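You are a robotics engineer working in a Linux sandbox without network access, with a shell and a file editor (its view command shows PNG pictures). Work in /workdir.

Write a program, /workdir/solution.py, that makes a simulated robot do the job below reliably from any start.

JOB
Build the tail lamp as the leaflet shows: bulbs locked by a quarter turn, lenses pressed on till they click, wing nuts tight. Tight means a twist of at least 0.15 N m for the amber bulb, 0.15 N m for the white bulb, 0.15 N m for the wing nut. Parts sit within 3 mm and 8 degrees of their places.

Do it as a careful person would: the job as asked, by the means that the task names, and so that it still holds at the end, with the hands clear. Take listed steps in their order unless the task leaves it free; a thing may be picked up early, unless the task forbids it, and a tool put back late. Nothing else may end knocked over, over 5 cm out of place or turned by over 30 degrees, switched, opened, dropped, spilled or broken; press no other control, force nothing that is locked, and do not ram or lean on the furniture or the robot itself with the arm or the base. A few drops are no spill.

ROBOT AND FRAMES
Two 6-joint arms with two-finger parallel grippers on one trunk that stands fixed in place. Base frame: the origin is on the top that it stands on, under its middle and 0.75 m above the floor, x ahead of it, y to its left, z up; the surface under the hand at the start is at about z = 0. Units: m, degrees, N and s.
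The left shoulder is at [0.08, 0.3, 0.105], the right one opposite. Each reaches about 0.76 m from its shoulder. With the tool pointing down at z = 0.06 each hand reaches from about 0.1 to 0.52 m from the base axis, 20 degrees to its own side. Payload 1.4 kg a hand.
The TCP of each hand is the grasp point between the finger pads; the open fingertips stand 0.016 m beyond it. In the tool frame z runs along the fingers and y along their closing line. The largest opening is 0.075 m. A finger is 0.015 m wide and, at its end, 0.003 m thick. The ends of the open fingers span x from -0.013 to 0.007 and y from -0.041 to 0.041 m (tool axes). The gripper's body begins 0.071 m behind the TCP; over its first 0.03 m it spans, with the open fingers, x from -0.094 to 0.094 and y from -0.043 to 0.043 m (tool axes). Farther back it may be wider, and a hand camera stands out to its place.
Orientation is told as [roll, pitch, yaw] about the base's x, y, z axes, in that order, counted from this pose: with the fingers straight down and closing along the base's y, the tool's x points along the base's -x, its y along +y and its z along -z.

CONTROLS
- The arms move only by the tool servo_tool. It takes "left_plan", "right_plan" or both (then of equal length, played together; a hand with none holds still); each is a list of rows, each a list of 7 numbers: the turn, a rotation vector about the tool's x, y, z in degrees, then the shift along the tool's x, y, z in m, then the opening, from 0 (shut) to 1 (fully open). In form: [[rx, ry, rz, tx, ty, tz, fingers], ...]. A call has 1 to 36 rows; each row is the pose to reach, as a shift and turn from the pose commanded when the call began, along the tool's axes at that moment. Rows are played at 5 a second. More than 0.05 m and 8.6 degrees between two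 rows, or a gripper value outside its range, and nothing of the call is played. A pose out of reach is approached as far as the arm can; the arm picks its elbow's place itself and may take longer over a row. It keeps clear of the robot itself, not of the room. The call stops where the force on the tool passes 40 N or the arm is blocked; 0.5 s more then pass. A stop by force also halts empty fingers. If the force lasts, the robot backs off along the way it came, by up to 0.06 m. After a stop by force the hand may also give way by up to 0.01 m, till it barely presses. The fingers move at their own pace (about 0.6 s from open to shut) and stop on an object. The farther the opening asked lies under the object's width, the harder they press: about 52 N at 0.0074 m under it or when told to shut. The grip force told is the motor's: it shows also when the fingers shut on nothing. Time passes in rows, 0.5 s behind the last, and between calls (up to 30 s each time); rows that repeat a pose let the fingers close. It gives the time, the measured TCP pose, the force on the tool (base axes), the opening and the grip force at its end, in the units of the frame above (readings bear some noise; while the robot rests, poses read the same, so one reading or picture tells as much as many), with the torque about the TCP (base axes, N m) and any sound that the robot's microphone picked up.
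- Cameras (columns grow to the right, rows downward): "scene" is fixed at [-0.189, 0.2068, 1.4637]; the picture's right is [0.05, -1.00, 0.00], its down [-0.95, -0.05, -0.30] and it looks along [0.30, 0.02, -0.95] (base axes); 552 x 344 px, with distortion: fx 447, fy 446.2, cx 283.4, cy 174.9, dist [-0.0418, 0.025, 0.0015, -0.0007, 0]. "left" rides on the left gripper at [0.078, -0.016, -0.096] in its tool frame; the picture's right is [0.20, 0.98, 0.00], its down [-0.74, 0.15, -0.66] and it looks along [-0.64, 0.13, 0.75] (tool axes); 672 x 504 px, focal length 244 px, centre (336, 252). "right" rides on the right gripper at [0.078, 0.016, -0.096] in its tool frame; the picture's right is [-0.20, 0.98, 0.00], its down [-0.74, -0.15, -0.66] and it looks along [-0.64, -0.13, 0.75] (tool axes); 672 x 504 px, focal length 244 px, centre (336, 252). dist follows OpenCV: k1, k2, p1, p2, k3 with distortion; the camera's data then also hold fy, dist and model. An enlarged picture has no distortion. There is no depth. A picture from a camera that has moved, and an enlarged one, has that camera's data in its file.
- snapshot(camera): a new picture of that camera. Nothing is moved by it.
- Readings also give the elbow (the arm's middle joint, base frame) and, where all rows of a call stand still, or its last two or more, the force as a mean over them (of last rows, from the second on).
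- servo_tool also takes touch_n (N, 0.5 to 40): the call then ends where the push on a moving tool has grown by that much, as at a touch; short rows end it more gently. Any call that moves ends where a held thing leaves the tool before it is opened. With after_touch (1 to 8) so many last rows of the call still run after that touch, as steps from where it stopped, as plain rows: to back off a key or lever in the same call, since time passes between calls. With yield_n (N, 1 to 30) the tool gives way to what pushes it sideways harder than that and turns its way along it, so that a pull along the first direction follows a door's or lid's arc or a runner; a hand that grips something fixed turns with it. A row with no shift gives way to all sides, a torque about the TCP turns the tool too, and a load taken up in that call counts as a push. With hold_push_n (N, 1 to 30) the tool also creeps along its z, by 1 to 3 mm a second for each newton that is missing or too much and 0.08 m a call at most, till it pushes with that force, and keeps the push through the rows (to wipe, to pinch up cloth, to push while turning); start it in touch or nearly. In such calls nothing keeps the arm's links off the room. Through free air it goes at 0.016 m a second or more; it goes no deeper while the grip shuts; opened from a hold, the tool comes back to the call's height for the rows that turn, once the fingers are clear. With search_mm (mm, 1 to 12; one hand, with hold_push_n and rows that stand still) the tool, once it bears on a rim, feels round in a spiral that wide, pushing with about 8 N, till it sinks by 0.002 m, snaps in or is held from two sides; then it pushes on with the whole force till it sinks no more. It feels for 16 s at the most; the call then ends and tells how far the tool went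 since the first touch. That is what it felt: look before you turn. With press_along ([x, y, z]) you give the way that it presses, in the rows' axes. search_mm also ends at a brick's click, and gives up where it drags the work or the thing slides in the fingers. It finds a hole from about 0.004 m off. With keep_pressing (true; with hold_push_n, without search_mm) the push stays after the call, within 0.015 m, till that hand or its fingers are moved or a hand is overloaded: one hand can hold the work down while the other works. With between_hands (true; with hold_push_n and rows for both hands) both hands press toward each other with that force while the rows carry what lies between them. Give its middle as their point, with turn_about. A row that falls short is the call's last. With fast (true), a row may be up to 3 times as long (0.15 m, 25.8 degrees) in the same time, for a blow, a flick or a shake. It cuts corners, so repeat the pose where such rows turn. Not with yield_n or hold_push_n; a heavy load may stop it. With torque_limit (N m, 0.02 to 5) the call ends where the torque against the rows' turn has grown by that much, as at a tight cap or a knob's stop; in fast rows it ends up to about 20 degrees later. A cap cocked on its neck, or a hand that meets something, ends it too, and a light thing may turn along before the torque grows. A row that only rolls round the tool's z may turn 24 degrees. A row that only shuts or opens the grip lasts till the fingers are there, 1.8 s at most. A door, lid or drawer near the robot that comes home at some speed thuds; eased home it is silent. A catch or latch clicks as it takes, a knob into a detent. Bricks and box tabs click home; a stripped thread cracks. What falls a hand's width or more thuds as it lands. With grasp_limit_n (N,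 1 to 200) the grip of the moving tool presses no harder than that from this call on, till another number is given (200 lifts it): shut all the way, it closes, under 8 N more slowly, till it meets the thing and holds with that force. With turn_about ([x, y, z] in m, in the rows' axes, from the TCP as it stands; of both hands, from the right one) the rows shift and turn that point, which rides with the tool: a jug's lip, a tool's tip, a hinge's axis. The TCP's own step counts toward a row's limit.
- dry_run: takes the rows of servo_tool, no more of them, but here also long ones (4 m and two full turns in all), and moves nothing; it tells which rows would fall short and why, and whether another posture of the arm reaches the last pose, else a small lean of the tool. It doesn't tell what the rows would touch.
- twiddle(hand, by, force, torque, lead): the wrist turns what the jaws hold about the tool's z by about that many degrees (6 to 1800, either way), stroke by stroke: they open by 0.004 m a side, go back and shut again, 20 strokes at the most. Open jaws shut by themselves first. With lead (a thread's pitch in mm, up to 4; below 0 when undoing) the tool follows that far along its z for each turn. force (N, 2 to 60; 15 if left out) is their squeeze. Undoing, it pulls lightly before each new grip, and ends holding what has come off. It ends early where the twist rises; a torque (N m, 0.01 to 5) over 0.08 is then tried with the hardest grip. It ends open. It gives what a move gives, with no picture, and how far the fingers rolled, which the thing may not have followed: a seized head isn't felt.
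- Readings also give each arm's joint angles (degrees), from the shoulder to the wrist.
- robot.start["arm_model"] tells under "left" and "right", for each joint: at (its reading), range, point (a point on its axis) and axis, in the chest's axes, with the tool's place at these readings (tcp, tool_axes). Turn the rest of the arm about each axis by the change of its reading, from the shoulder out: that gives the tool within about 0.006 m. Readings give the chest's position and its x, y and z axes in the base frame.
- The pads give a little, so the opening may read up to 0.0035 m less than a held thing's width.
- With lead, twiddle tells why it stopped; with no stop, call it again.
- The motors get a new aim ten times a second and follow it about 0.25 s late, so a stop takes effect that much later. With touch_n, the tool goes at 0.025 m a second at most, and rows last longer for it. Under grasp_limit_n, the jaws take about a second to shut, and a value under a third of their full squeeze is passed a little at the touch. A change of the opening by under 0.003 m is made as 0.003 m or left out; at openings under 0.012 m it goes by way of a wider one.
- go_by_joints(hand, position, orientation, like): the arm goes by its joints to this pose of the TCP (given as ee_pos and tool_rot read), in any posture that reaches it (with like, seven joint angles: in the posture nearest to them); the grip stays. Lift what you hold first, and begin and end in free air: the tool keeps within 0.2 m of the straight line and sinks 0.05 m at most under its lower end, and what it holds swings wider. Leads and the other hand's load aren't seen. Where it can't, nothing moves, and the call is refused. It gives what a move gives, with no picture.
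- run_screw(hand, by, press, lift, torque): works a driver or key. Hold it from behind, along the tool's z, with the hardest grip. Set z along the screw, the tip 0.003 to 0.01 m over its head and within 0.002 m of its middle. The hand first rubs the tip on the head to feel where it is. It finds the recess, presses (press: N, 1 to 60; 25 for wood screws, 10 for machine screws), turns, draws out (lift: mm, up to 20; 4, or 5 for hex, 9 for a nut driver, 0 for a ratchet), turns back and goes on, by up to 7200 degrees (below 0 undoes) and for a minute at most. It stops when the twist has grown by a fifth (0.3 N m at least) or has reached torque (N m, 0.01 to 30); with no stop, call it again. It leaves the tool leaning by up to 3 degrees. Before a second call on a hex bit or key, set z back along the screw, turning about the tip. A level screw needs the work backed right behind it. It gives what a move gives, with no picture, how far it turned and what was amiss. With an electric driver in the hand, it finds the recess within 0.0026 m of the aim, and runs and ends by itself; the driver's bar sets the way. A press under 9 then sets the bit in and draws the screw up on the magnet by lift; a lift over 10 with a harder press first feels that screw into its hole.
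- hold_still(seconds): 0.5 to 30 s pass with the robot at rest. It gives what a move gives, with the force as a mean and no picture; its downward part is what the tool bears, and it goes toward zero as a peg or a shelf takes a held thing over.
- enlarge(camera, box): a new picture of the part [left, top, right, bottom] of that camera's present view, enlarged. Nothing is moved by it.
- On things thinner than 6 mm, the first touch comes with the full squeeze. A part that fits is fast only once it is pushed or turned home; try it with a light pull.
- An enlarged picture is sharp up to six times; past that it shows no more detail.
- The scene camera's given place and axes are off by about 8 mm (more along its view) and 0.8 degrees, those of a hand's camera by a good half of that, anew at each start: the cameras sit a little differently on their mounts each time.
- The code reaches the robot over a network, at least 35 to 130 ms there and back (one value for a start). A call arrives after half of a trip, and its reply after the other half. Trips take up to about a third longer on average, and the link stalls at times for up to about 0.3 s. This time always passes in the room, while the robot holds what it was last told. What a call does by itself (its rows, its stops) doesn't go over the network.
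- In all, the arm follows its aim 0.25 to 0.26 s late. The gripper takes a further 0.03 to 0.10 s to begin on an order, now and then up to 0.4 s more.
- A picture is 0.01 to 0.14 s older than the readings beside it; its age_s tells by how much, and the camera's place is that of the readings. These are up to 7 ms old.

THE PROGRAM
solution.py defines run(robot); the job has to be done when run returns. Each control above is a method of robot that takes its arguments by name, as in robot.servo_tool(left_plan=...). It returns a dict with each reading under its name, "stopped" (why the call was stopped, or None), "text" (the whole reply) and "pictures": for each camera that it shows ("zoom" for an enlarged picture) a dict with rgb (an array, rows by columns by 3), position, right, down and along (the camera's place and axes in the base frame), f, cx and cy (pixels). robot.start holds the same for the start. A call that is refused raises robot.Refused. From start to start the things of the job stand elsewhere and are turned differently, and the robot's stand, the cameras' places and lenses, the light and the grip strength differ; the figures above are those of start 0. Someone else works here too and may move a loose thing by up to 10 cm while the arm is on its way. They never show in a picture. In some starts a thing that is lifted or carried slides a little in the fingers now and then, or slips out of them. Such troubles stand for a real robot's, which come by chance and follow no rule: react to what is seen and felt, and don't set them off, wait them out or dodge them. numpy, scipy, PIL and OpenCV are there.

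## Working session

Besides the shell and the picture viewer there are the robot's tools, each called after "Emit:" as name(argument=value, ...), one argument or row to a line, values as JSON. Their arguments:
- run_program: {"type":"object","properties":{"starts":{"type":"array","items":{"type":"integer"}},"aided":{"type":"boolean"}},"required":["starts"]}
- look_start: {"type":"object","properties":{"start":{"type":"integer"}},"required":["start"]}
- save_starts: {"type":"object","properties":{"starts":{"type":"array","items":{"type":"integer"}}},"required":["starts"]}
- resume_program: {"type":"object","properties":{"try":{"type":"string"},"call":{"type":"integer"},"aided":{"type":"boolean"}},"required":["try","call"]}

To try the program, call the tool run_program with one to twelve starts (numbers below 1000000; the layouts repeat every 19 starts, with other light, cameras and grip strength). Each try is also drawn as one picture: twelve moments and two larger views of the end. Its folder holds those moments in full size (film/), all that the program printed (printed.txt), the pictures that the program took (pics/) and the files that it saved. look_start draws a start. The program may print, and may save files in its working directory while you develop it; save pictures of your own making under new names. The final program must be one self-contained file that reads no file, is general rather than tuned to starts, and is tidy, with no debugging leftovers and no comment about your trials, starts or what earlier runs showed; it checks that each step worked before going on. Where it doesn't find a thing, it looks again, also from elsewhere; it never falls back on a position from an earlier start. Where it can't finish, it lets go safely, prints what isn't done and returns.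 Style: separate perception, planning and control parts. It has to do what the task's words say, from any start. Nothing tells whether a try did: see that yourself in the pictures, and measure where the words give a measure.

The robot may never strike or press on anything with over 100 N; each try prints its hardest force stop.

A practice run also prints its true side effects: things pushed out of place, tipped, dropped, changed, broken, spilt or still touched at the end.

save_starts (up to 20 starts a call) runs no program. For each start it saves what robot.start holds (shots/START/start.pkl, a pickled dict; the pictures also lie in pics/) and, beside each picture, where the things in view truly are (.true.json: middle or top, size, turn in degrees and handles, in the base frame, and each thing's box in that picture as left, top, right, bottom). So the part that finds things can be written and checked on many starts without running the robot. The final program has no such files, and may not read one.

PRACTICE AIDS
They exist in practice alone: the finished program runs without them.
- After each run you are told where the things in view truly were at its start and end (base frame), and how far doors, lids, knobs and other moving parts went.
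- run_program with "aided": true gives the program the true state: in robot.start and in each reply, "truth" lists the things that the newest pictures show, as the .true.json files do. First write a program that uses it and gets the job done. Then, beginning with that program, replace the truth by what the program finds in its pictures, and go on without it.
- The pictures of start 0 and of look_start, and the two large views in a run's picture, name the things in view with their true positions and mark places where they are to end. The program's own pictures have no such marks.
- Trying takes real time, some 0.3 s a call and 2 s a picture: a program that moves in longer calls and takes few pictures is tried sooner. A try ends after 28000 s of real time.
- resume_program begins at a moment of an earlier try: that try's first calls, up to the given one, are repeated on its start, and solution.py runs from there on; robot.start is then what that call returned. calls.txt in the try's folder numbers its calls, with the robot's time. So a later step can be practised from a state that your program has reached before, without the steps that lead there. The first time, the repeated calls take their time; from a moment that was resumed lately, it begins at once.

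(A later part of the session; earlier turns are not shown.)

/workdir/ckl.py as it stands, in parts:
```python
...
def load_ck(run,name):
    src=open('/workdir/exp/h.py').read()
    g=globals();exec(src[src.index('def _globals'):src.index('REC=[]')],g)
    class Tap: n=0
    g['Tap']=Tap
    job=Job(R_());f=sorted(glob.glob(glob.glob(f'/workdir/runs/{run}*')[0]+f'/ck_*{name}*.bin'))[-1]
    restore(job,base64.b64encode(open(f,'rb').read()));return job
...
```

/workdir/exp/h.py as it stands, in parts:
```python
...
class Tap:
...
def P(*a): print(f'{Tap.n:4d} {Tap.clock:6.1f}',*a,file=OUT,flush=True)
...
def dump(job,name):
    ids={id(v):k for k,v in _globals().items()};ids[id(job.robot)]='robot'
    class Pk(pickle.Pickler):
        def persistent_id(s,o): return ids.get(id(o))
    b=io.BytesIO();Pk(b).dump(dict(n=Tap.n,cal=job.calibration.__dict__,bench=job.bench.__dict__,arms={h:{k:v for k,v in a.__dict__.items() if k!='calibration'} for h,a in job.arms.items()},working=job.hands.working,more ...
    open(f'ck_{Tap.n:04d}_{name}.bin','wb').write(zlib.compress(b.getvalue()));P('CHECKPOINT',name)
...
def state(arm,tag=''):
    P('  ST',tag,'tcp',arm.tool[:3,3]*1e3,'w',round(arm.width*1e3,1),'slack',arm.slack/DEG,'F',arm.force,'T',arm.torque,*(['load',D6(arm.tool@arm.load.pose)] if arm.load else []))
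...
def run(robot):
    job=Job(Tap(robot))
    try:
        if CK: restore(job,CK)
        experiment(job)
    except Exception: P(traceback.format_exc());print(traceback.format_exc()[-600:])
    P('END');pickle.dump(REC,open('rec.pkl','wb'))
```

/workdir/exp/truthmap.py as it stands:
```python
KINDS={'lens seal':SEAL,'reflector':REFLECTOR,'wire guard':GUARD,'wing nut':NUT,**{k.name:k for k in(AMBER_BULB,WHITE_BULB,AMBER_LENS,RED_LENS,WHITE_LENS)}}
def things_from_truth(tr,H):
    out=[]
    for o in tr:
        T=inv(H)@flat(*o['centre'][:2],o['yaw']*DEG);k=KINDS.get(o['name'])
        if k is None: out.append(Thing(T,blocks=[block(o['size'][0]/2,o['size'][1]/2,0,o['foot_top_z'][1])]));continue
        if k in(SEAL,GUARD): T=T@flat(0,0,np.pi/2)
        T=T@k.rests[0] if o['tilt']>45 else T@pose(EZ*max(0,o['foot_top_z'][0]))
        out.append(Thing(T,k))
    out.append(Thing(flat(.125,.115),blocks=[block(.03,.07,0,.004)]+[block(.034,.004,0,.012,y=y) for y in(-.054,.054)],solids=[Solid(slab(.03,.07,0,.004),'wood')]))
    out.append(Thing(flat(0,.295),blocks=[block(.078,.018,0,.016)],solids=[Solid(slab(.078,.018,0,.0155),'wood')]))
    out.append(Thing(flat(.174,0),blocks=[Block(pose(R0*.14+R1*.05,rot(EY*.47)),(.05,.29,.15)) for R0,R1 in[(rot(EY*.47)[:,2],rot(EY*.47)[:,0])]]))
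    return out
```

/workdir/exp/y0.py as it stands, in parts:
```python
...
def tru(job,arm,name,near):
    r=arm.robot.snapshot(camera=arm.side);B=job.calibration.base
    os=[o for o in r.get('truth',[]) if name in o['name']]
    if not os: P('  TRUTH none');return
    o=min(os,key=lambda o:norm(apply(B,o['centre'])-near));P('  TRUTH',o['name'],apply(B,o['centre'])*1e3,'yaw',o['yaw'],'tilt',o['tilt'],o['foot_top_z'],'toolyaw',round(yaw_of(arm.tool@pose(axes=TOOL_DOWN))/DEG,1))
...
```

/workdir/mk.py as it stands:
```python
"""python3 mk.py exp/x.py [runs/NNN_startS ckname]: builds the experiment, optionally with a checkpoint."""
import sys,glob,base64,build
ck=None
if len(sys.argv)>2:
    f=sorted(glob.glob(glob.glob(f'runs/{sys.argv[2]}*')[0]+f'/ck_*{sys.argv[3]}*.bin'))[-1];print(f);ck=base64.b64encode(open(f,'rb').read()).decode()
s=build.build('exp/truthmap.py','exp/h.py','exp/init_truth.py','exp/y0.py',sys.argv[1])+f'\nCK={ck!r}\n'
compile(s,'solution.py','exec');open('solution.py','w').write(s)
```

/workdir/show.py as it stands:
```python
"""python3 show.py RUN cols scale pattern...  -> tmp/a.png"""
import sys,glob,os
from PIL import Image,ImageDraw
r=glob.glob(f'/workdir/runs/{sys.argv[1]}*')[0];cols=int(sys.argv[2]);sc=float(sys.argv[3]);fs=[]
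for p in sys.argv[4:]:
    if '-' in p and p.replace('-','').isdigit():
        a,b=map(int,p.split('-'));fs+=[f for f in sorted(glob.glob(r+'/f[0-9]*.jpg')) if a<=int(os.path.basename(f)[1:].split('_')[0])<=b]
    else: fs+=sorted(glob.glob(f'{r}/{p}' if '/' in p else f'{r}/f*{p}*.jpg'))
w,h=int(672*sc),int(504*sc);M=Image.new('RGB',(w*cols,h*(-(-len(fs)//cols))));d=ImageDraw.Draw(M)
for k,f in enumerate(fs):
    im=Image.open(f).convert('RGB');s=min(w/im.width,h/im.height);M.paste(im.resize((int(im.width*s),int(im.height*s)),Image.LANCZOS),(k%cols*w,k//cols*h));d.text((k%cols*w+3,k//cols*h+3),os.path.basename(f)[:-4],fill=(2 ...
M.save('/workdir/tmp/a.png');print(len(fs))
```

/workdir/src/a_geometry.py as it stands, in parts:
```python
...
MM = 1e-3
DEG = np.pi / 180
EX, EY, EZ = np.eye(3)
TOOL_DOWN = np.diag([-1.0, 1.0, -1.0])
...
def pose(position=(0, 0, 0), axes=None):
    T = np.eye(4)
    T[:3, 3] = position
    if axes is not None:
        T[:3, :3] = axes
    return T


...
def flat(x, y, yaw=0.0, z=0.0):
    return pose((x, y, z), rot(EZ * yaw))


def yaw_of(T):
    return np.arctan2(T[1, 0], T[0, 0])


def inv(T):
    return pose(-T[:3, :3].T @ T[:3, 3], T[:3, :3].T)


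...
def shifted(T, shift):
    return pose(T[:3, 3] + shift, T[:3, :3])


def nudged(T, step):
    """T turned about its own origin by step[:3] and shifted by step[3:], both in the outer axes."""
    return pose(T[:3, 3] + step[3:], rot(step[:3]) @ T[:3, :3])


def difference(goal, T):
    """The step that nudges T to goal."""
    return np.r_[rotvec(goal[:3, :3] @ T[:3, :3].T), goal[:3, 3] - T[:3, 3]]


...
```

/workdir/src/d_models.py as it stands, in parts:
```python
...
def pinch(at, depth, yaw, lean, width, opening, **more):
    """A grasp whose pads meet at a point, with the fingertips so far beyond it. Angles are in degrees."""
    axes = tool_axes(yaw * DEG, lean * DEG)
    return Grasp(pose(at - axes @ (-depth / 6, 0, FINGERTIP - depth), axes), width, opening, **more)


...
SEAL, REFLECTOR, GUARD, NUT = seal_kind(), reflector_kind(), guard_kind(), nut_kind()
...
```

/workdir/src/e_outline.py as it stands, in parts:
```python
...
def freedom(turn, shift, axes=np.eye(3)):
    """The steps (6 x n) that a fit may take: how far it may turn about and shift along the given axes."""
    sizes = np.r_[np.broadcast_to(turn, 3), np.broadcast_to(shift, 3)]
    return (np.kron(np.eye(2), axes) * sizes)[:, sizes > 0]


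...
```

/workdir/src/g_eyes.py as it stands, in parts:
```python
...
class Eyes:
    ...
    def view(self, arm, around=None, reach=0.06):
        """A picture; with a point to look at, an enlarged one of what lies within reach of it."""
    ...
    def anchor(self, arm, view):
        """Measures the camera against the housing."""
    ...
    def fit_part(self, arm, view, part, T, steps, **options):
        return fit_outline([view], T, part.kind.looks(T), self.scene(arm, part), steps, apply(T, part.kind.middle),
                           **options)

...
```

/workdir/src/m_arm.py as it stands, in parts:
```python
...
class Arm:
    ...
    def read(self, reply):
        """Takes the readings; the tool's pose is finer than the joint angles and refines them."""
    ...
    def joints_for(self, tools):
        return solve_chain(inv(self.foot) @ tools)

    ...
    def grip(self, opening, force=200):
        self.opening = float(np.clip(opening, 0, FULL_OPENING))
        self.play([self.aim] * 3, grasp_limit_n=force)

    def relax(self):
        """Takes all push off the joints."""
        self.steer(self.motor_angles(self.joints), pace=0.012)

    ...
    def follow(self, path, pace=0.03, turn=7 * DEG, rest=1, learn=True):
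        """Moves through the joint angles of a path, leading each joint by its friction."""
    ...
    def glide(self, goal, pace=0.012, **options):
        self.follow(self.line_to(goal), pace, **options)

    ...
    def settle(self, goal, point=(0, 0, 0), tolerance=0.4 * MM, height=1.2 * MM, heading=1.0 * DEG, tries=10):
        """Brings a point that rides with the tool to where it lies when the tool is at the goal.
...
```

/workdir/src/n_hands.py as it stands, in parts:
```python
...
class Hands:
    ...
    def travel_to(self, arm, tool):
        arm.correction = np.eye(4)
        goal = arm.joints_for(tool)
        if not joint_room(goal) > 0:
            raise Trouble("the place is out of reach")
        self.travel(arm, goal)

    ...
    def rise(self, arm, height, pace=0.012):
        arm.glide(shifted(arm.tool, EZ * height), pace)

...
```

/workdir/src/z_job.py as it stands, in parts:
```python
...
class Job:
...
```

```bash
cd /workdir && cut -c1-200 runs/026*/out.txt | head -130; python3 show.py 026 4 .7 626-740
```

```text
 627  884.4   ST push9 tcp [   0.75 -125.8    59.38] w 12.1 slack [ 0.05  2.53  1.26 -1.22 -0.6   0.01] F [-0.9 -1.4  9.4] T [ 0.03 -0.05  0.01] load [  -0.59    0.5     0.06    1.01 -126.41   40.31]
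 628  884.4   TRUTH wing nut [   1.35 -127.24   50.  ] yaw 0.0 tilt 0 [0.041, 0.059] toolyaw 0.2
 630  888.3   ST turn tcp [   0.98 -126.17   59.83] w 12.1 slack [-0.56 -1.29  1.54 -1.27  0.6   1.48] F [5.2 2.8 3.7] T [ 0.02 -0.09  0.08] load [   0.01    0.69  -24.32    0.97 -126.67   40.75]
 631  888.3   TRUTH wing nut [   1.35 -127.24   50.  ] yaw -24.0 tilt 0 [0.041, 0.059] toolyaw -24.2
 632  891.1   ST turn tcp [   0.58 -126.47   59.92] w 12.1 slack [-0.55 -0.89  1.08 -0.91  0.26  0.92] F [5.2 3.5 2.6] T [-0.03  0.12  0.09] load [   0.32    0.61  -49.88    0.4  -126.88   40.85]
 633  891.1   TRUTH wing nut [   1.35 -127.24   50.  ] yaw -49.0 tilt 0 [0.041, 0.059] toolyaw -49.8
 634  893.8   ST turn tcp [   0.3  -126.61   59.92] w 12.1 slack [-0.63 -1.04  1.28 -1.05  0.07  1.33] F [3.9 2.3 3.7] T [-0.04 -0.14  0.12] load [   0.35    0.74  -74.39   -0.1  -126.91   40.85]
 635  893.8   TRUTH wing nut [   1.35 -127.24   50.  ] yaw -74.0 tilt 0 [0.041, 0.059] toolyaw -74.3
 639  897.9   TRUTH wing nut [   1.35 -127.24   50.  ] yaw -74.0 tilt 0 [0.041, 0.059] toolyaw -74.6
 640  897.9 CHECKPOINT started
 641  897.9      fit wing_nut 131 0.72 [ 0.    0.    0.41  0.04 -0.47  1.04]
 641  897.9 NUT [   0.      0.    -74.09    0.04 -126.47   41.84] 0.7175572519083969
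 641  897.9 STROKE right 4 105.0 106
 644  905.8      fit housing 398 0.77 [ 0.15 -0.12 -0.08  0.83 -0.7   0.41]
 647  909.2    settle True
 648  910.8   ST gripped tcp [   2.57 -134.33   59.22] w 12.1 slack [-0.35 -0.14  0.26 -0.06  0.15  0.01] F [ 1.1  0.5 -0.1] T [-0.09  0.    0.06]
 649  910.8   TRUTH wing nut [   1.4  -127.13   50.  ] yaw -74.0 tilt 0 [0.041, 0.059] toolyaw 105.9
 650  913.9   ST turn tcp [  -1.45 -133.99   59.51] w 12.1 slack [ 0.42 -1.43  1.04 -1.09 -1.29  1.18] F [ 5.7 -0.6  1. ] T [ 0.05 -0.03  0.1 ]
 651  916.7   ST turn tcp [  -5.02 -133.38   59.15] w 12.1 slack [ 0.49 -1.21  0.74 -0.8  -1.38  1.1 ] F [ 5.6 -0.2  1.8] T [0.   0.02 0.13]
 652  919.3   ST turn tcp [  -7.1  -131.42   59.15] w 12.1 slack [ 0.45 -1.6   1.25 -1.29 -1.23  1.19] F [5.8 1.4 0.1] T [-0.04  0.03  0.09]
 653  922.2   ST turn tcp [  -8.46 -128.45   58.72] w 12.1 slack [ 0.46  0.83 -0.76  0.62 -1.23  1.35] F [-4.4 -4.5  0.1] T [ 0.02 -0.04  0.14]
 654  924.5   ST turn tcp [  -8.83 -126.37   58.5 ] w 12.1 slack [ 0.43  1.06 -1.12  1.06 -1.05  1.1 ] F [-3.2 -4.4 -1.2] T [0.05 0.01 0.12]
 655  924.5   TRUTH wing nut [   1.4  -127.13   50.  ] yaw -176.0 tilt 0 [0.041, 0.059] toolyaw 1.4
 658  928.6 DONE -104.60733887548193
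 659  928.6      fit housing 246 0.97 [ 0.1   0.12  0.21 -0.37 -0.54  0.02]
 659  928.6 CHECKPOINT stroke
 660  928.6      fit wing_nut 104 0.66 [0.   0.   2.1  0.16 0.25 0.89]
 660  928.6 NUT [  -0.     -0.   -176.6     0.16 -125.75   41.4 ] 0.6634615384615384
 660  928.6 STROKE right 1 90.0 3
 662  931.5      fit housing 255 0.96 [ 0.12 -0.22 -0.02  0.81 -0.53 -0.64]
 664  934.5    settle True
 665  936.3   ST gripped tcp [  -2.57 -126.26   61.52] w 12.1 slack [-0.45  0.27  0.29 -0.28 -0.28 -0.32] F [-0.4 -0.6  0.4] T [0.01 0.02 0.02]
 666  936.3   TRUTH wing nut [   1.31 -127.09   50.  ] yaw -176.0 tilt 0 [0.041, 0.059] toolyaw 3.5
 667  939.0   ST turn tcp [  -2.22 -125.67   61.48] w 12.1 slack [-0.61  0.76 -0.87  0.69 -1.19  1.23] F [-4.7 -1.5 -0.8] T [ 0.05 -0.04  0.07]
 668  941.4   ST turn tcp [  -1.53 -125.3    61.21] w 12.1 slack [-0.41  0.81 -0.97  0.79 -1.12  1.13] F [-4.4 -1.9 -2. ] T [0.11 0.02 0.09]
 669  944.0   ST turn tcp [  -1.06 -124.67   61.4 ] w 12.1 slack [-0.33  0.65 -0.72  0.43 -0.93  1.1 ] F [-5.  -1.4 -1.8] T [ 0.02 -0.12  0.08]
 670  946.6   ST turn tcp [  -0.98 -123.98   61.17] w 12.1 slack [ 0.61  0.62 -0.74  0.31  1.08  1.01] F [-4.6 -4.8 -2.6] T [-0.01 -0.1   0.1 ]
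 671  946.6   TRUTH wing nut [   1.31 -127.09   49.  ] yaw 95.0 tilt 0 [0.04, 0.058] toolyaw -86.2
 674  950.8 DONE -89.77068527222343
 675  950.8      fit housing 0 0.0 [0. 0. 0. 0. 0. 0.]
 675  950.8 CHECKPOINT stroke
 676  950.8      fit wing_nut 101 0.63 [ 0.    0.    3.57 -0.97 -0.29  1.05]
 676  950.8 NUT [   0.      0.     97.21   -0.97 -126.29   41.32] 0.6336633663366337
 676  950.8 STROKE right 4 97.5 97
 679  958.8      fit housing 395 0.81 [ 0.08 -0.02  0.    0.71 -0.53  0.11]
 682  962.7    settle True
 683  964.3   ST gripped tcp [   0.85 -134.13   59.32] w 12.1 slack [ 0.34  0.31  0.14 -0.14  0.18 -0.31] F [ 0.5 -1.7  0.3] T [0.03 0.02 0.01]
 684  964.3   TRUTH wing nut [   1.33 -127.02   49.  ] yaw 95.0 tilt 0 [0.04, 0.058] toolyaw 97.1
 685  967.2   ST turn tcp [  -2.64 -134.02   59.33] w 12.1 slack [ 0.57 -1.43  1.27 -1.31 -1.17  1.18] F [5.3 0.1 1.4] T [0.03 0.03 0.14]
 686  969.8   ST turn tcp [  -5.82 -132.53   59.28] w 12.1 slack [ 0.44 -1.26  1.13 -1.2  -1.05  1.25] F [6.5 1.1 1.8] T [0.02 0.07 0.12]
 687  972.4   ST turn tcp [  -7.74 -130.83   58.85] w 12.1 slack [ 0.7  -1.24  1.02 -1.08 -1.34  1.26] F [5.3 1.1 0.7] T [-0.08  0.09  0.15]
 688  975.0   ST turn tcp [  -8.25 -127.69   58.5 ] w 12.1 slack [ 0.86  0.58 -0.75  0.38 -1.59  1.3 ] F [-2.4 -4.4 -0.8] T [-0.01 -0.02  0.11]
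 689  976.6   ST turn tcp [  -8.42 -126.63   58.73] w 12.1 slack [ 0.68  0.86 -1.06  0.74 -1.29  1.37] F [-3.  -5.5 -1.9] T [ 0.08 -0.01  0.15]
 690  976.6   TRUTH wing nut [   1.33 -127.02   49.  ] yaw 1.0 tilt 0 [0.04, 0.058] toolyaw 0.2
 693  980.7 DONE -96.97394492031755
 694  980.7      fit housing 240 0.93 [ 0.21  0.07  0.01  0.1  -1.01  0.22]
 694  980.7 CHECKPOINT stroke
 695  980.7      fit wing_nut 106 0.5 [ 0.    0.   -0.25  0.25  0.43  1.05]
 695  980.7 NUT [   0.      0.     -0.02    0.25 -125.57   41.04] 0.5
 695  980.7 STROKE right 1 82.5 0
 697  983.6      fit housing 259 0.97 [ 0.16 -0.19 -0.02  0.68 -0.68 -0.6 ]
 699  986.7    settle True
 700  988.3   ST gripped tcp [  -2.48 -126.44   59.95] w 12.1 slack [-0.32  0.25  0.13  0.08 -0.18 -0.25] F [-1.9  0.2  1.3] T [-0.02 -0.07 -0.01]
 701  988.3   TRUTH wing nut [   1.24 -126.99   49.  ] yaw 1.0 tilt 0 [0.04, 0.058] toolyaw -0.1
 702  991.0   ST turn tcp [  -2.34 -125.23   59.74] w 12.1 slack [-0.7   0.55 -0.87  0.5  -1.03  0.82] F [-6.  -2.8 -2.9] T [ 0.15 -0.02  0.11]
 703  993.4   ST turn tcp [  -2.01 -124.64   59.81] w 12.1 slack [-0.61  0.71 -1.03  0.68 -1.11  1.12] F [-6.5 -2.2 -2.6] T [ 0.06 -0.04  0.08]
 704  996.0   ST turn tcp [  -1.18 -124.34   59.89] w 12.1 slack [-0.48  0.75 -1.04  0.64 -1.06  0.97] F [-5.5 -1.7 -2.5] T [-0.08 -0.03  0.09]
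 705  998.2   ST turn tcp [  -0.96 -123.55   59.78] w 12.1 slack [ 0.59  0.6  -0.89  0.5   0.88  1.26] F [-4.  -3.8 -2.2] T [-0.03 -0.06  0.07]
 706  998.2   TRUTH wing nut [   1.24 -126.99   49.  ] yaw -80.0 tilt 0 [0.04, 0.058] toolyaw -82.0
 709 1002.2 DONE -81.98201399014137
 710 1002.2      fit housing 0 0.0 [0. 0. 0. 0. 0. 0.]
 710 1002.2 CHECKPOINT stroke
 711 1002.2      fit wing_nut 99 0.62 [ 0.    0.    3.58 -0.42 -0.45  1.22]
 711 1002.2 NUT [   0.      0.    -78.42   -0.42 -126.45   40.98] 0.6161616161616161
 711 1002.2 STROKE right 3 97.5 102
 714 1010.1      fit housing 392 0.82 [ 0.11 -0.08 -0.    0.59 -0.2   0.21]
 716 1013.1    settle True
 717 1014.8   ST gripped tcp [   1.36 -132.6    59.85] w 12.1 slack [-0.35  0.3   0.22 -0.29  0.29 -0.34] F [-0.2  0.4  1.7] T [-0.08  0.04 -0.02]
 718 1014.8   TRUTH wing nut [   1.23 -126.96   49.  ] yaw -80.0 tilt 0 [0.04, 0.058] toolyaw 101.5
 719 1017.6   ST turn tcp [  -1.38 -131.84   59.93] w 12.1 slack [ 0.37 -1.46  1.29 -1.05 -1.06  0.96] F [5.3 0.5 1.4] T [0.01 0.03 0.11]
 720 1020.2   ST turn tcp [  -3.97 -131.1    59.93] w 12.1 slack [ 0.29 -1.11  0.89 -0.6  -0.81  0.7 ] F [6.3 1.  0. ] T [-0.01  0.12  0.11]
 721 1022.9   ST turn tcp [  -5.59 -129.58   59.64] w 12.1 slack [ 0.29 -1.28  1.03 -0.74 -0.78  1.09] F [6.1 1.7 0.4] T [-0.06  0.11  0.11]
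 722 1025.5   ST turn tcp [  -5.77 -128.17   59.67] w 12.1 slack [ 0.83  0.79 -0.91  0.69 -1.39  1.43] F [-4.  -4.2 -1.8] T [-0.03 -0.04  0.14]
 723 1027.1   ST turn tcp [  -6.1  -127.17   59.66] w 12.1 slack [ 0.72  0.8  -0.92  0.67 -1.23  1.29] F [-2.7 -4.6 -2.4] T [ 0.05 -0.01  0.11]
 724 1027.1   TRUTH wing nut [   1.23 -126.96   49.  ] yaw -177.0 tilt 0 [0.039, 0.058] toolyaw 4.4
 727 1031.2 DONE -97.09185603120486
 728 1031.2      fit housing 295 0.88 [ 0.1  -0.    0.05 -0.23 -1.11  0.42]
 728 1031.2 CHECKPOINT stroke
 729 1031.2      fit wing_nut 115 0.66 [ 0.    0.   -1.77  0.14  0.    0.5 ]
 729 1031.2 NUT [  -0.     -0.   -177.29    0.14 -126.     39.99] 0.6608695652173913
 729 1031.2 Traceback (most recent call last):
  File "solution.py", line 1699, in run
    experiment(job)
    ~~~~~~~~~~^^^^^
  File "solution.py", line 1805, in experiment
    done=twist(job,part,gs,200*DEG,30,.001,'nut');part.pose=part.pose@flat(0,0,done,done/2/np.pi*.001);P('DONE',done/DEG)
  File "solution.py", line 1771, in twist
    H=job.hands;arm,grasp,tools=job.planner.stroke(part,grasps,wanted);P('STROKE',arm.side,[g is grasp for g in grasps].index(True),len(tools)*7.5-7.5,round(yaw_of(tools[0]@pose(axes=TOOL_DOWN))/DEG))
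                                ~~~~~~~~~~~~~~~~~~^^^^^^^^^^^^^^^^^^^^
  File "solution.py", line 1256, in stroke
    raise Trouble(f"no hand can turn the {part.kind.name}")
<run_path>.Trouble: no hand can turn the wing nut

 729 1031.2 END
17
```

View /workdir/tmp/a.png

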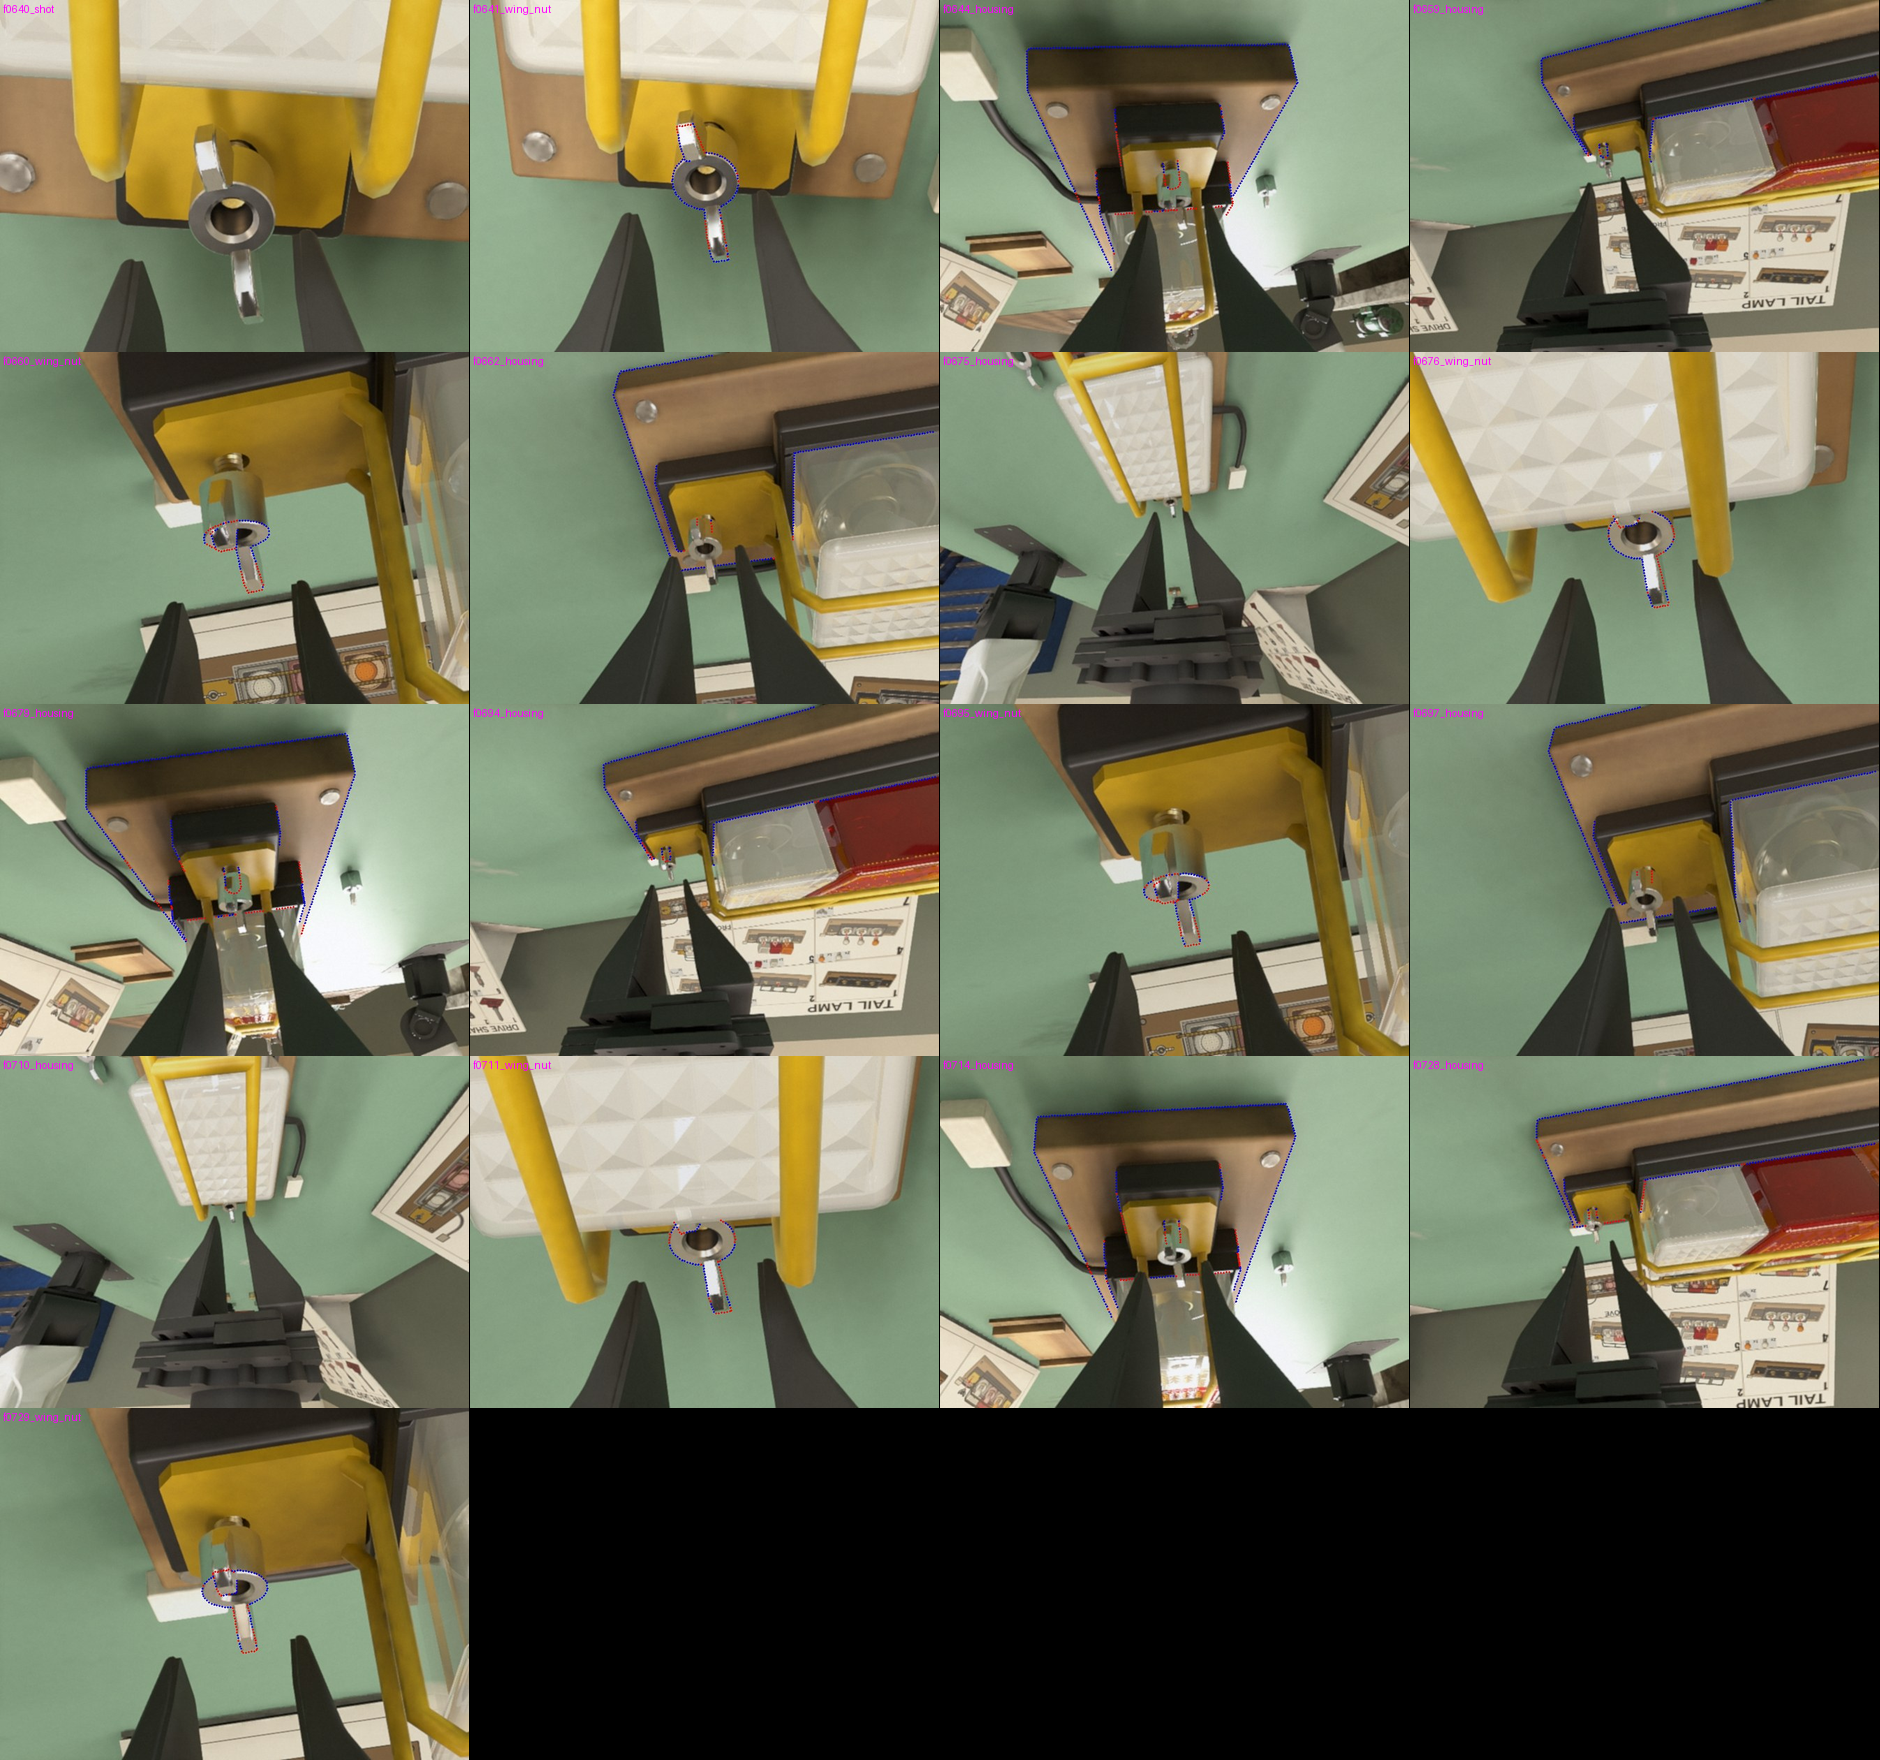

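```bash
cd /workdir && cat > exp/y11.py <<'E'
HUB=[pinch((0,0,.008),.003-abs(l)*2e-5,0,l,.013,.021,cost=l/100) for l in(0,12,22,28,36)]
TIP=[pinch((0,0,.013),.0035,90,l,.032,.039,cost=1+l/100) for l in(0,12,22,30)]
def stroke(job,part,grips,wanted,squeeze,pitch,piece,limit=.4):
    H=job.hands;arm,grasp,tools=job.planner.stroke(part,grips,wanted);P('STROKE',arm.side,[g is grasp for g in grips].index(True),len(tools)*7.5-7.5,round(yaw_of(tools[0]@pose(axes=TOOL_DOWN))/DEG),'z',round(part.pose[2,3]*1e3,2))
    twin=inv(part.pose)@tools[0]
    arm.opening=grasp.opening;H.travel_to(arm,shifted(tools[0],EZ*.017));v=job.eyes.view(arm,part.middle,.055);job.eyes.anchor(arm,v)
    f=job.eyes.fit_part(arm,v,part,part.pose,freedom((0,0,4*DEG),(.0005,.0005,.0005)))
    if f.score>.45: part.pose=part.pose@flat(0,0,f.step[2]*.7)
    goal=part.pose@twin
    arm.glide(goal,.008);arm.settle(goal,tolerance=1.5*MM,heading=3*DEG,tries=2);arm.grip(0,squeeze);state(arm,'gripped')
    T0=arm.tool;ax=part.pose[:3,3];total=(len(tools)-1)*7.5*DEG;n=int(np.ceil(total/piece));tight=False
    for a in np.linspace(0,total,n+1)[1:]:
        arm.follow(arm.joints_for(np.array([nudged(pose(ax),np.r_[0,0,-b,0,0,-pitch*b/2/np.pi])@pose(-ax)@T0 for b in np.linspace(a-total/n,a,int(total/n/.1)+2)[1:]])),learn=False);state(arm,'turn')
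        if arm.torque[2]>limit*.6: tru(job,arm,'nut',part.middle)
        if arm.torque[2]>limit: tight=True;break
    done=difference(arm.tool,T0)[2];part.pose=part.pose@flat(0,0,done,done/2/np.pi*pitch);tru(job,arm,'nut',part.middle)
    arm.relax();arm.grip(grasp.opening);H.rise(arm,.017);return tight
def experiment(job):
    part=[t for t in job.bench.things if t.kind is NUT and t.fitted][0]
    for k in range(40):
        near=part.pose[2,3]<.0358
        if near and not job.more: job.more=1;dump(job,'near')
        if stroke(job,part,HUB+TIP,200*DEG,20,.001,(7.5 if near else 200)*DEG): break
    dump(job,'tight')
E
python3 - <<'E'
import re
p='/workdir/exp/h.py';s=open(p).read()
s=s.replace("job=Job(Tap(robot))","job=Job(Tap(robot));job.more=None;t0=time.time();c0=time.process_time()").replace("P('END');","P('END real',round(time.time()-t0),'cpu',round(time.process_time()-c0));")
open(p,'w').write(s)
E
python3 mk.py exp/y11.py 026 0728
```

```text
runs/026_start17/ck_0728_stroke.bin
```

Emit:
resume_program(
  try="026_start17",
  call=728,
  aided=true,
)

```text
start 17: the program ran to its end; ended at 1567 s after 339 calls; force stops 0; side effects: tl nut1 is still touched; picture: runs/027_start17/film.png
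truly, at the start (base frame, m): lens seal middle [0.455, 0.095, 0.014], turned -90.0 degrees; reflector middle [0.127, -0.094, 0.007], turned -162.0 degrees; reflector middle [0.479, 0.256, 0.007], turned -113.0 degrees; reflector middle [0.141, -0.012, 0.007], turned 15.0 degrees; wire guard middle [0.435, -0.196, 0.032], turned -86.0 degrees; amber bulb middle [0.243, 0.372, 0.011], turned 152.0 degrees; white bulb middle [0.322, 0.373, 0.011], turned 46.0 degrees; white bulb middle [0.398, 0.233, 0.011], turned -179.0 degrees; amber lens middle [0.305, -0.319, 0.026], turned -134.0 degrees; red lens middle [0.317, -0.466, 0.026], turned -62.0 degrees; white lens middle [0.194, -0.177, 0.026], turned -82.0 degrees; wing nut middle [0.254, -0.049, 0.009], turned -77.0 degrees; wing nut middle [0.209, -0.054, 0.007], turned 27.0 degrees; slider block middle [0.42, -0.545, 0.009], turned -90.0 degrees; slider block middle [0.36, -0.545, 0.009], turned -90.0 degrees; cross pin middle [0.281, -0.545, 0.015], turned -90.0 degrees
truly, at the end (base frame, m): wire guard middle [0.33, -0.019, 0.064], turned -90.0 degrees; amber lens middle [0.33, 0.042, 0.061], turned 0.0 degrees; red lens middle [0.33, -0.02, 0.061], turned 90.0 degrees; white lens middle [0.33, -0.082, 0.061], turned 0.0 degrees; wing nut middle [0.254, -0.049, 0.009], turned -77.0 degrees; wing nut middle [0.33, -0.146, 0.044], turned 71.0 degrees; tail lamp leaflet middle [0.605, -0.008, 0.133], turned -88.0 degrees; slider block middle [0.36, -0.545, 0.009], turned -90.0 degrees; cross pin middle [0.281, -0.545, 0.015], turned -90.0 degrees; slider block middle [0.42, -0.545, 0.009], turned -90.0 degrees
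^^^^^^^^^^^^^^^^^^^^^^^^^^^^^^^^^^^^^^^^^^^^^^^^^^^^^^^^^^^^^^^^^^^^^^^^^^^^^^^^^^^^^^^^^^^^^^^^^^^^^^^^^^^^^^^^^^^^^^^^^
  File "solution.py", line 1429, in follow
    self.steer(aims, pace, turn, rest)
    ~~~~~~~~~~^^^^^^^^^^^^^^^^^^^^^^^^
  File "solution.py", line 1394, in steer
    self.play(np.vstack([rows] + [rows[-1]] * rest))
    ~~~~~~~~~^^^^^^^^^^^^^^^^^^^^^^^^^^^^^^^^^^^^^^^
  File "solution.py", line 1390, in play
    raise Interrupted(reply["stopped"])
<run_path>.Interrupted: stopped in row 3 (right hand): the held thing left the tool; the commanded pose is now the measured one
```

```bash
cd /workdir; grep -E "STROKE|TRUTH|END|<<|!!|Trouble|CHECK" runs/027*/out.txt | cut -c1-150; tail -40 runs/027*/out.txt | grep -E "ST (turn|gripped)" | cut -c1-160
```

```text
 728    0.0 STROKE right 8 37.5 94 z 39.49
 735 1042.6   TRUTH wing nut [   1.27 -126.87   48.  ] yaw 147.0 tilt 0 [0.039, 0.057] toolyaw 58.1
 738 1046.7 STROKE right 0 60.0 -32 z 39.39
 745 1059.0   TRUTH wing nut [   1.28 -126.81   48.  ] yaw 88.0 tilt 0 [0.039, 0.057] toolyaw -92.9
 748 1063.1 STROKE right 3 82.5 87 z 39.23
 756 1079.2   TRUTH wing nut [   1.31 -126.75   48.  ] yaw 7.0 tilt 0 [0.039, 0.057] toolyaw 5.0
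 759 1083.1 STROKE right 8 37.5 95 z 39.0
 766 1094.9   TRUTH wing nut [   1.33 -126.71   48.  ] yaw -31.0 tilt 0 [0.039, 0.057] toolyaw 58.9
 769 1098.8 STROKE right 0 60.0 -31 z 38.9
 776 1111.2   TRUTH wing nut [   1.32 -126.69   48.  ] yaw -89.0 tilt 0 [0.039, 0.057] toolyaw -90.3
 779 1115.3 STROKE right 3 82.5 90 z 38.73
 787 1132.1   TRUTH wing nut [   1.33 -126.66   48.  ] yaw -169.0 tilt 0 [0.039, 0.057] toolyaw 7.2
 790 1136.4 STROKE right 8 37.5 97 z 38.5
 797 1148.1   TRUTH wing nut [   1.34 -126.63   47.  ] yaw 154.0 tilt 0 [0.038, 0.056] toolyaw 60.8
 800 1152.2 STROKE right 0 60.0 -29 z 38.4
 808 1165.7   TRUTH wing nut [   1.31 -126.64   47.  ] yaw 95.0 tilt 0 [0.038, 0.056] toolyaw -86.9
 811 1169.8 STROKE right 2 82.5 93 z 38.24
 819 1185.6   TRUTH wing nut [   1.3  -126.63   47.  ] yaw 14.0 tilt 0 [0.038, 0.056] toolyaw 12.6
 822 1189.7 STROKE right 8 45.0 102 z 38.01
 830 1202.2   TRUTH wing nut [   1.31 -126.62   47.  ] yaw -30.0 tilt 0 [0.038, 0.056] toolyaw 59.6
 833 1206.1 STROKE right 0 60.0 -31 z 37.89
 842 1220.2   TRUTH wing nut [   1.3  -126.61   47.  ] yaw -89.0 tilt 0 [0.038, 0.056] toolyaw -90.6
 845 1224.2 STROKE right 3 82.5 90 z 37.72
 853 1240.1   TRUTH wing nut [   1.3 -126.6   47. ] yaw -170.0 tilt 0 [0.038, 0.056] toolyaw 8.2
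 856 1244.2 STROKE right 8 45.0 98 z 37.49
 863 1256.0   TRUTH wing nut [   1.31 -126.58   46.  ] yaw 145.0 tilt 0 [0.037, 0.055] toolyaw 54.9
 866 1260.0 STROKE right 0 52.5 -35 z 37.37
 874 1273.0   TRUTH wing nut [   1.29 -126.57   46.  ] yaw 94.0 tilt 0 [0.037, 0.055] toolyaw -87.5
 877 1277.1 STROKE right 2 82.5 93 z 37.23
 885 1292.8   TRUTH wing nut [   1.28 -126.57   46.  ] yaw 13.0 tilt 0 [0.037, 0.055] toolyaw 11.4
 888 1297.0 STROKE right 8 45.0 101 z 37.0
 895 1308.5   TRUTH wing nut [   1.28 -126.56   46.  ] yaw -32.0 tilt 0 [0.037, 0.055] toolyaw 56.6
 898 1312.5 STROKE right 0 60.0 -34 z 36.88
 906 1326.0   TRUTH wing nut [   1.28 -126.55   46.  ] yaw -91.0 tilt 0 [0.037, 0.055] toolyaw -92.0
 909 1330.1 STROKE right 2 75.0 88 z 36.71
 917 1345.7   TRUTH wing nut [   1.27 -126.54   46.  ] yaw -164.0 tilt 0 [0.037, 0.055] toolyaw 13.7
 920 1349.7 STROKE right 8 45.0 103 z 36.5
 927 1361.2   TRUTH wing nut [   1.29 -126.53   45.  ] yaw 151.0 tilt 0 [0.036, 0.054] toolyaw 59.7
 930 1365.3 STROKE right 0 60.0 -31 z 36.38
 939 1380.1   TRUTH wing nut [   1.29 -126.5    45.  ] yaw 93.0 tilt 0 [0.036, 0.054] toolyaw -88.7
 942 1384.2 STROKE right 4 82.5 91 z 36.22
 951 1401.0   TRUTH wing nut [   1.29 -126.5    45.  ] yaw 13.0 tilt 0 [0.036, 0.054] toolyaw 9.9
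 954 1405.0 STROKE right 8 45.0 100 z 35.99
 961 1416.8   TRUTH wing nut [   1.31 -126.48   45.  ] yaw -31.0 tilt 0 [0.036, 0.054] toolyaw 56.0
 964 1420.9 STROKE right 0 60.0 -34 z 35.87
 972 1433.9   TRUTH wing nut [   1.32 -126.46   45.  ] yaw -90.0 tilt 0 [0.036, 0.054] toolyaw -92.0
 975 1438.0 CHECKPOINT near
 975 1438.0 STROKE right 2 75.0 88 z 35.7
 993 1463.4   TRUTH wing nut [   1.31 -126.46   45.  ] yaw -162.0 tilt 0 [0.036, 0.054] toolyaw 14.9
 996 1467.5 STROKE right 8 45.0 104 z 35.5
1008 1483.9   TRUTH wing nut [   1.31 -126.46   44.  ] yaw 154.0 tilt 0 [0.035, 0.053] toolyaw 61.9
1011 1488.0 STROKE right 8 7.5 62 z 35.37
1018 1495.4   TRUTH wing nut [   1.31 -126.46   44.  ] yaw 146.0 tilt 0 [0.035, 0.053] toolyaw 55.6
1021 1499.6 STROKE right 0 52.5 -34 z 35.35
1036 1519.6   TRUTH wing nut [   1.3  -126.45   44.  ] yaw 94.0 tilt 0 [0.035, 0.053] toolyaw -87.0
1039 1523.7 STROKE right 4 82.5 93 z 35.21
1057 1549.2   TRUTH wing nut [   1.31 -126.45   44.  ] yaw 23.0 tilt 0 [0.035, 0.053] toolyaw 10.8
1060 1553.1 STROKE right 8 45.0 101 z 34.98
1067 1566.7    << servo_tool stopped in row 3 (right hand): the held thing left the tool; the commanded pose is now the measured one stopped in row 3 
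1067 1566.7 END real 414 cpu 11
1046 1537.1   ST turn tcp [  -1.17 -133.88   54.32] w 12.1 slack [ 0.23 -1.37  0.98 -1.07 -1.32  1.3 ] F [6.2 0.5 0.8] T [0.03 0.05 0.11]
1047 1538.3   ST turn tcp [  -2.37 -133.7    54.34] w 12.1 slack [ 0.28 -1.4   1.01 -1.07 -1.43  1.17] F [4.7 0.2 0.9] T [0.05 0.   0.1 ]
1048 1539.5   ST turn tcp [  -3.51 -133.63   54.06] w 12.1 slack [ 0.19 -1.25  0.82 -0.83 -1.2   1.06] F [ 5.9 -0.1  0.8] T [0.   0.03 0.08]
1049 1540.7   ST turn tcp [  -4.33 -133.33   54.33] w 12.1 slack [ 0.34 -1.54  1.22 -1.28 -1.42  1.13] F [6.1 0.1 0.2] T [0.03 0.11 0.09]
1050 1541.8   ST turn tcp [  -5.37 -132.7    54.26] w 12.1 slack [ 0.25 -1.36  1.   -0.99 -1.25  0.97] F [5.6 0.3 1.7] T [-0.02  0.05  0.09]
1051 1543.0   ST turn tcp [  -6.1  -132.44   54.13] w 12.1 slack [ 0.31 -1.41  1.05 -1.05 -1.21  1.05] F [5.5 1.9 0.2] T [-0.02  0.08  0.1 ]
1052 1544.2   ST turn tcp [  -6.96 -131.96   54.23] w 12.1 slack [ 0.46 -1.25  0.89 -0.9  -1.38  1.03] F [6.5 0.7 0.1] T [-0.01  0.06  0.12]
1053 1545.4   ST turn tcp [  -7.58 -131.01   54.18] w 12.1 slack [ 0.39 -1.44  1.13 -1.16 -1.27  1.11] F [5.5 2.2 0.5] T [-0.02  0.1   0.13]
1054 1546.6   ST turn tcp [  -8.   -129.78   54.19] w 12.1 slack [ 0.25 -1.33  0.95  0.39 -1.01  0.97] F [ 5.2  1.3 -1.9] T [-0.02 -0.02  0.09]
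1055 1547.8   ST turn tcp [  -8.54 -128.72   54.26] w 12.1 slack [ 0.27  0.89 -0.84  0.29 -1.04  1.  ] F [-3.4 -4.1 -1.8] T [ 0.04 -0.04  0.14]
1056 1549.2   ST turn tcp [  -8.76 -127.89   54.07] w 12.1 slack [ 0.48  1.23 -1.3   0.83 -1.25  0.74] F [-4.5 -4.7 -0.5] T [ 0.11 -0.03  0.13]
1065 1562.5   ST gripped tcp [   1.5  -133.24   59.49] w 30.8 slack [-0.32  0.28  0.26 -0.28  0.28 -0.27] F [1.1 1.7 1.9] T [-0.12  0.03 -0.02]
1066 1563.7   ST turn tcp [  -0.02 -132.64   59.45] w 30.8 slack [ 0.34 -1.19  1.08 -1.15 -1.35  1.02] F [ 6.1 -0.1  1.7] T [ 0.06 -0.03  0.1 ]
```

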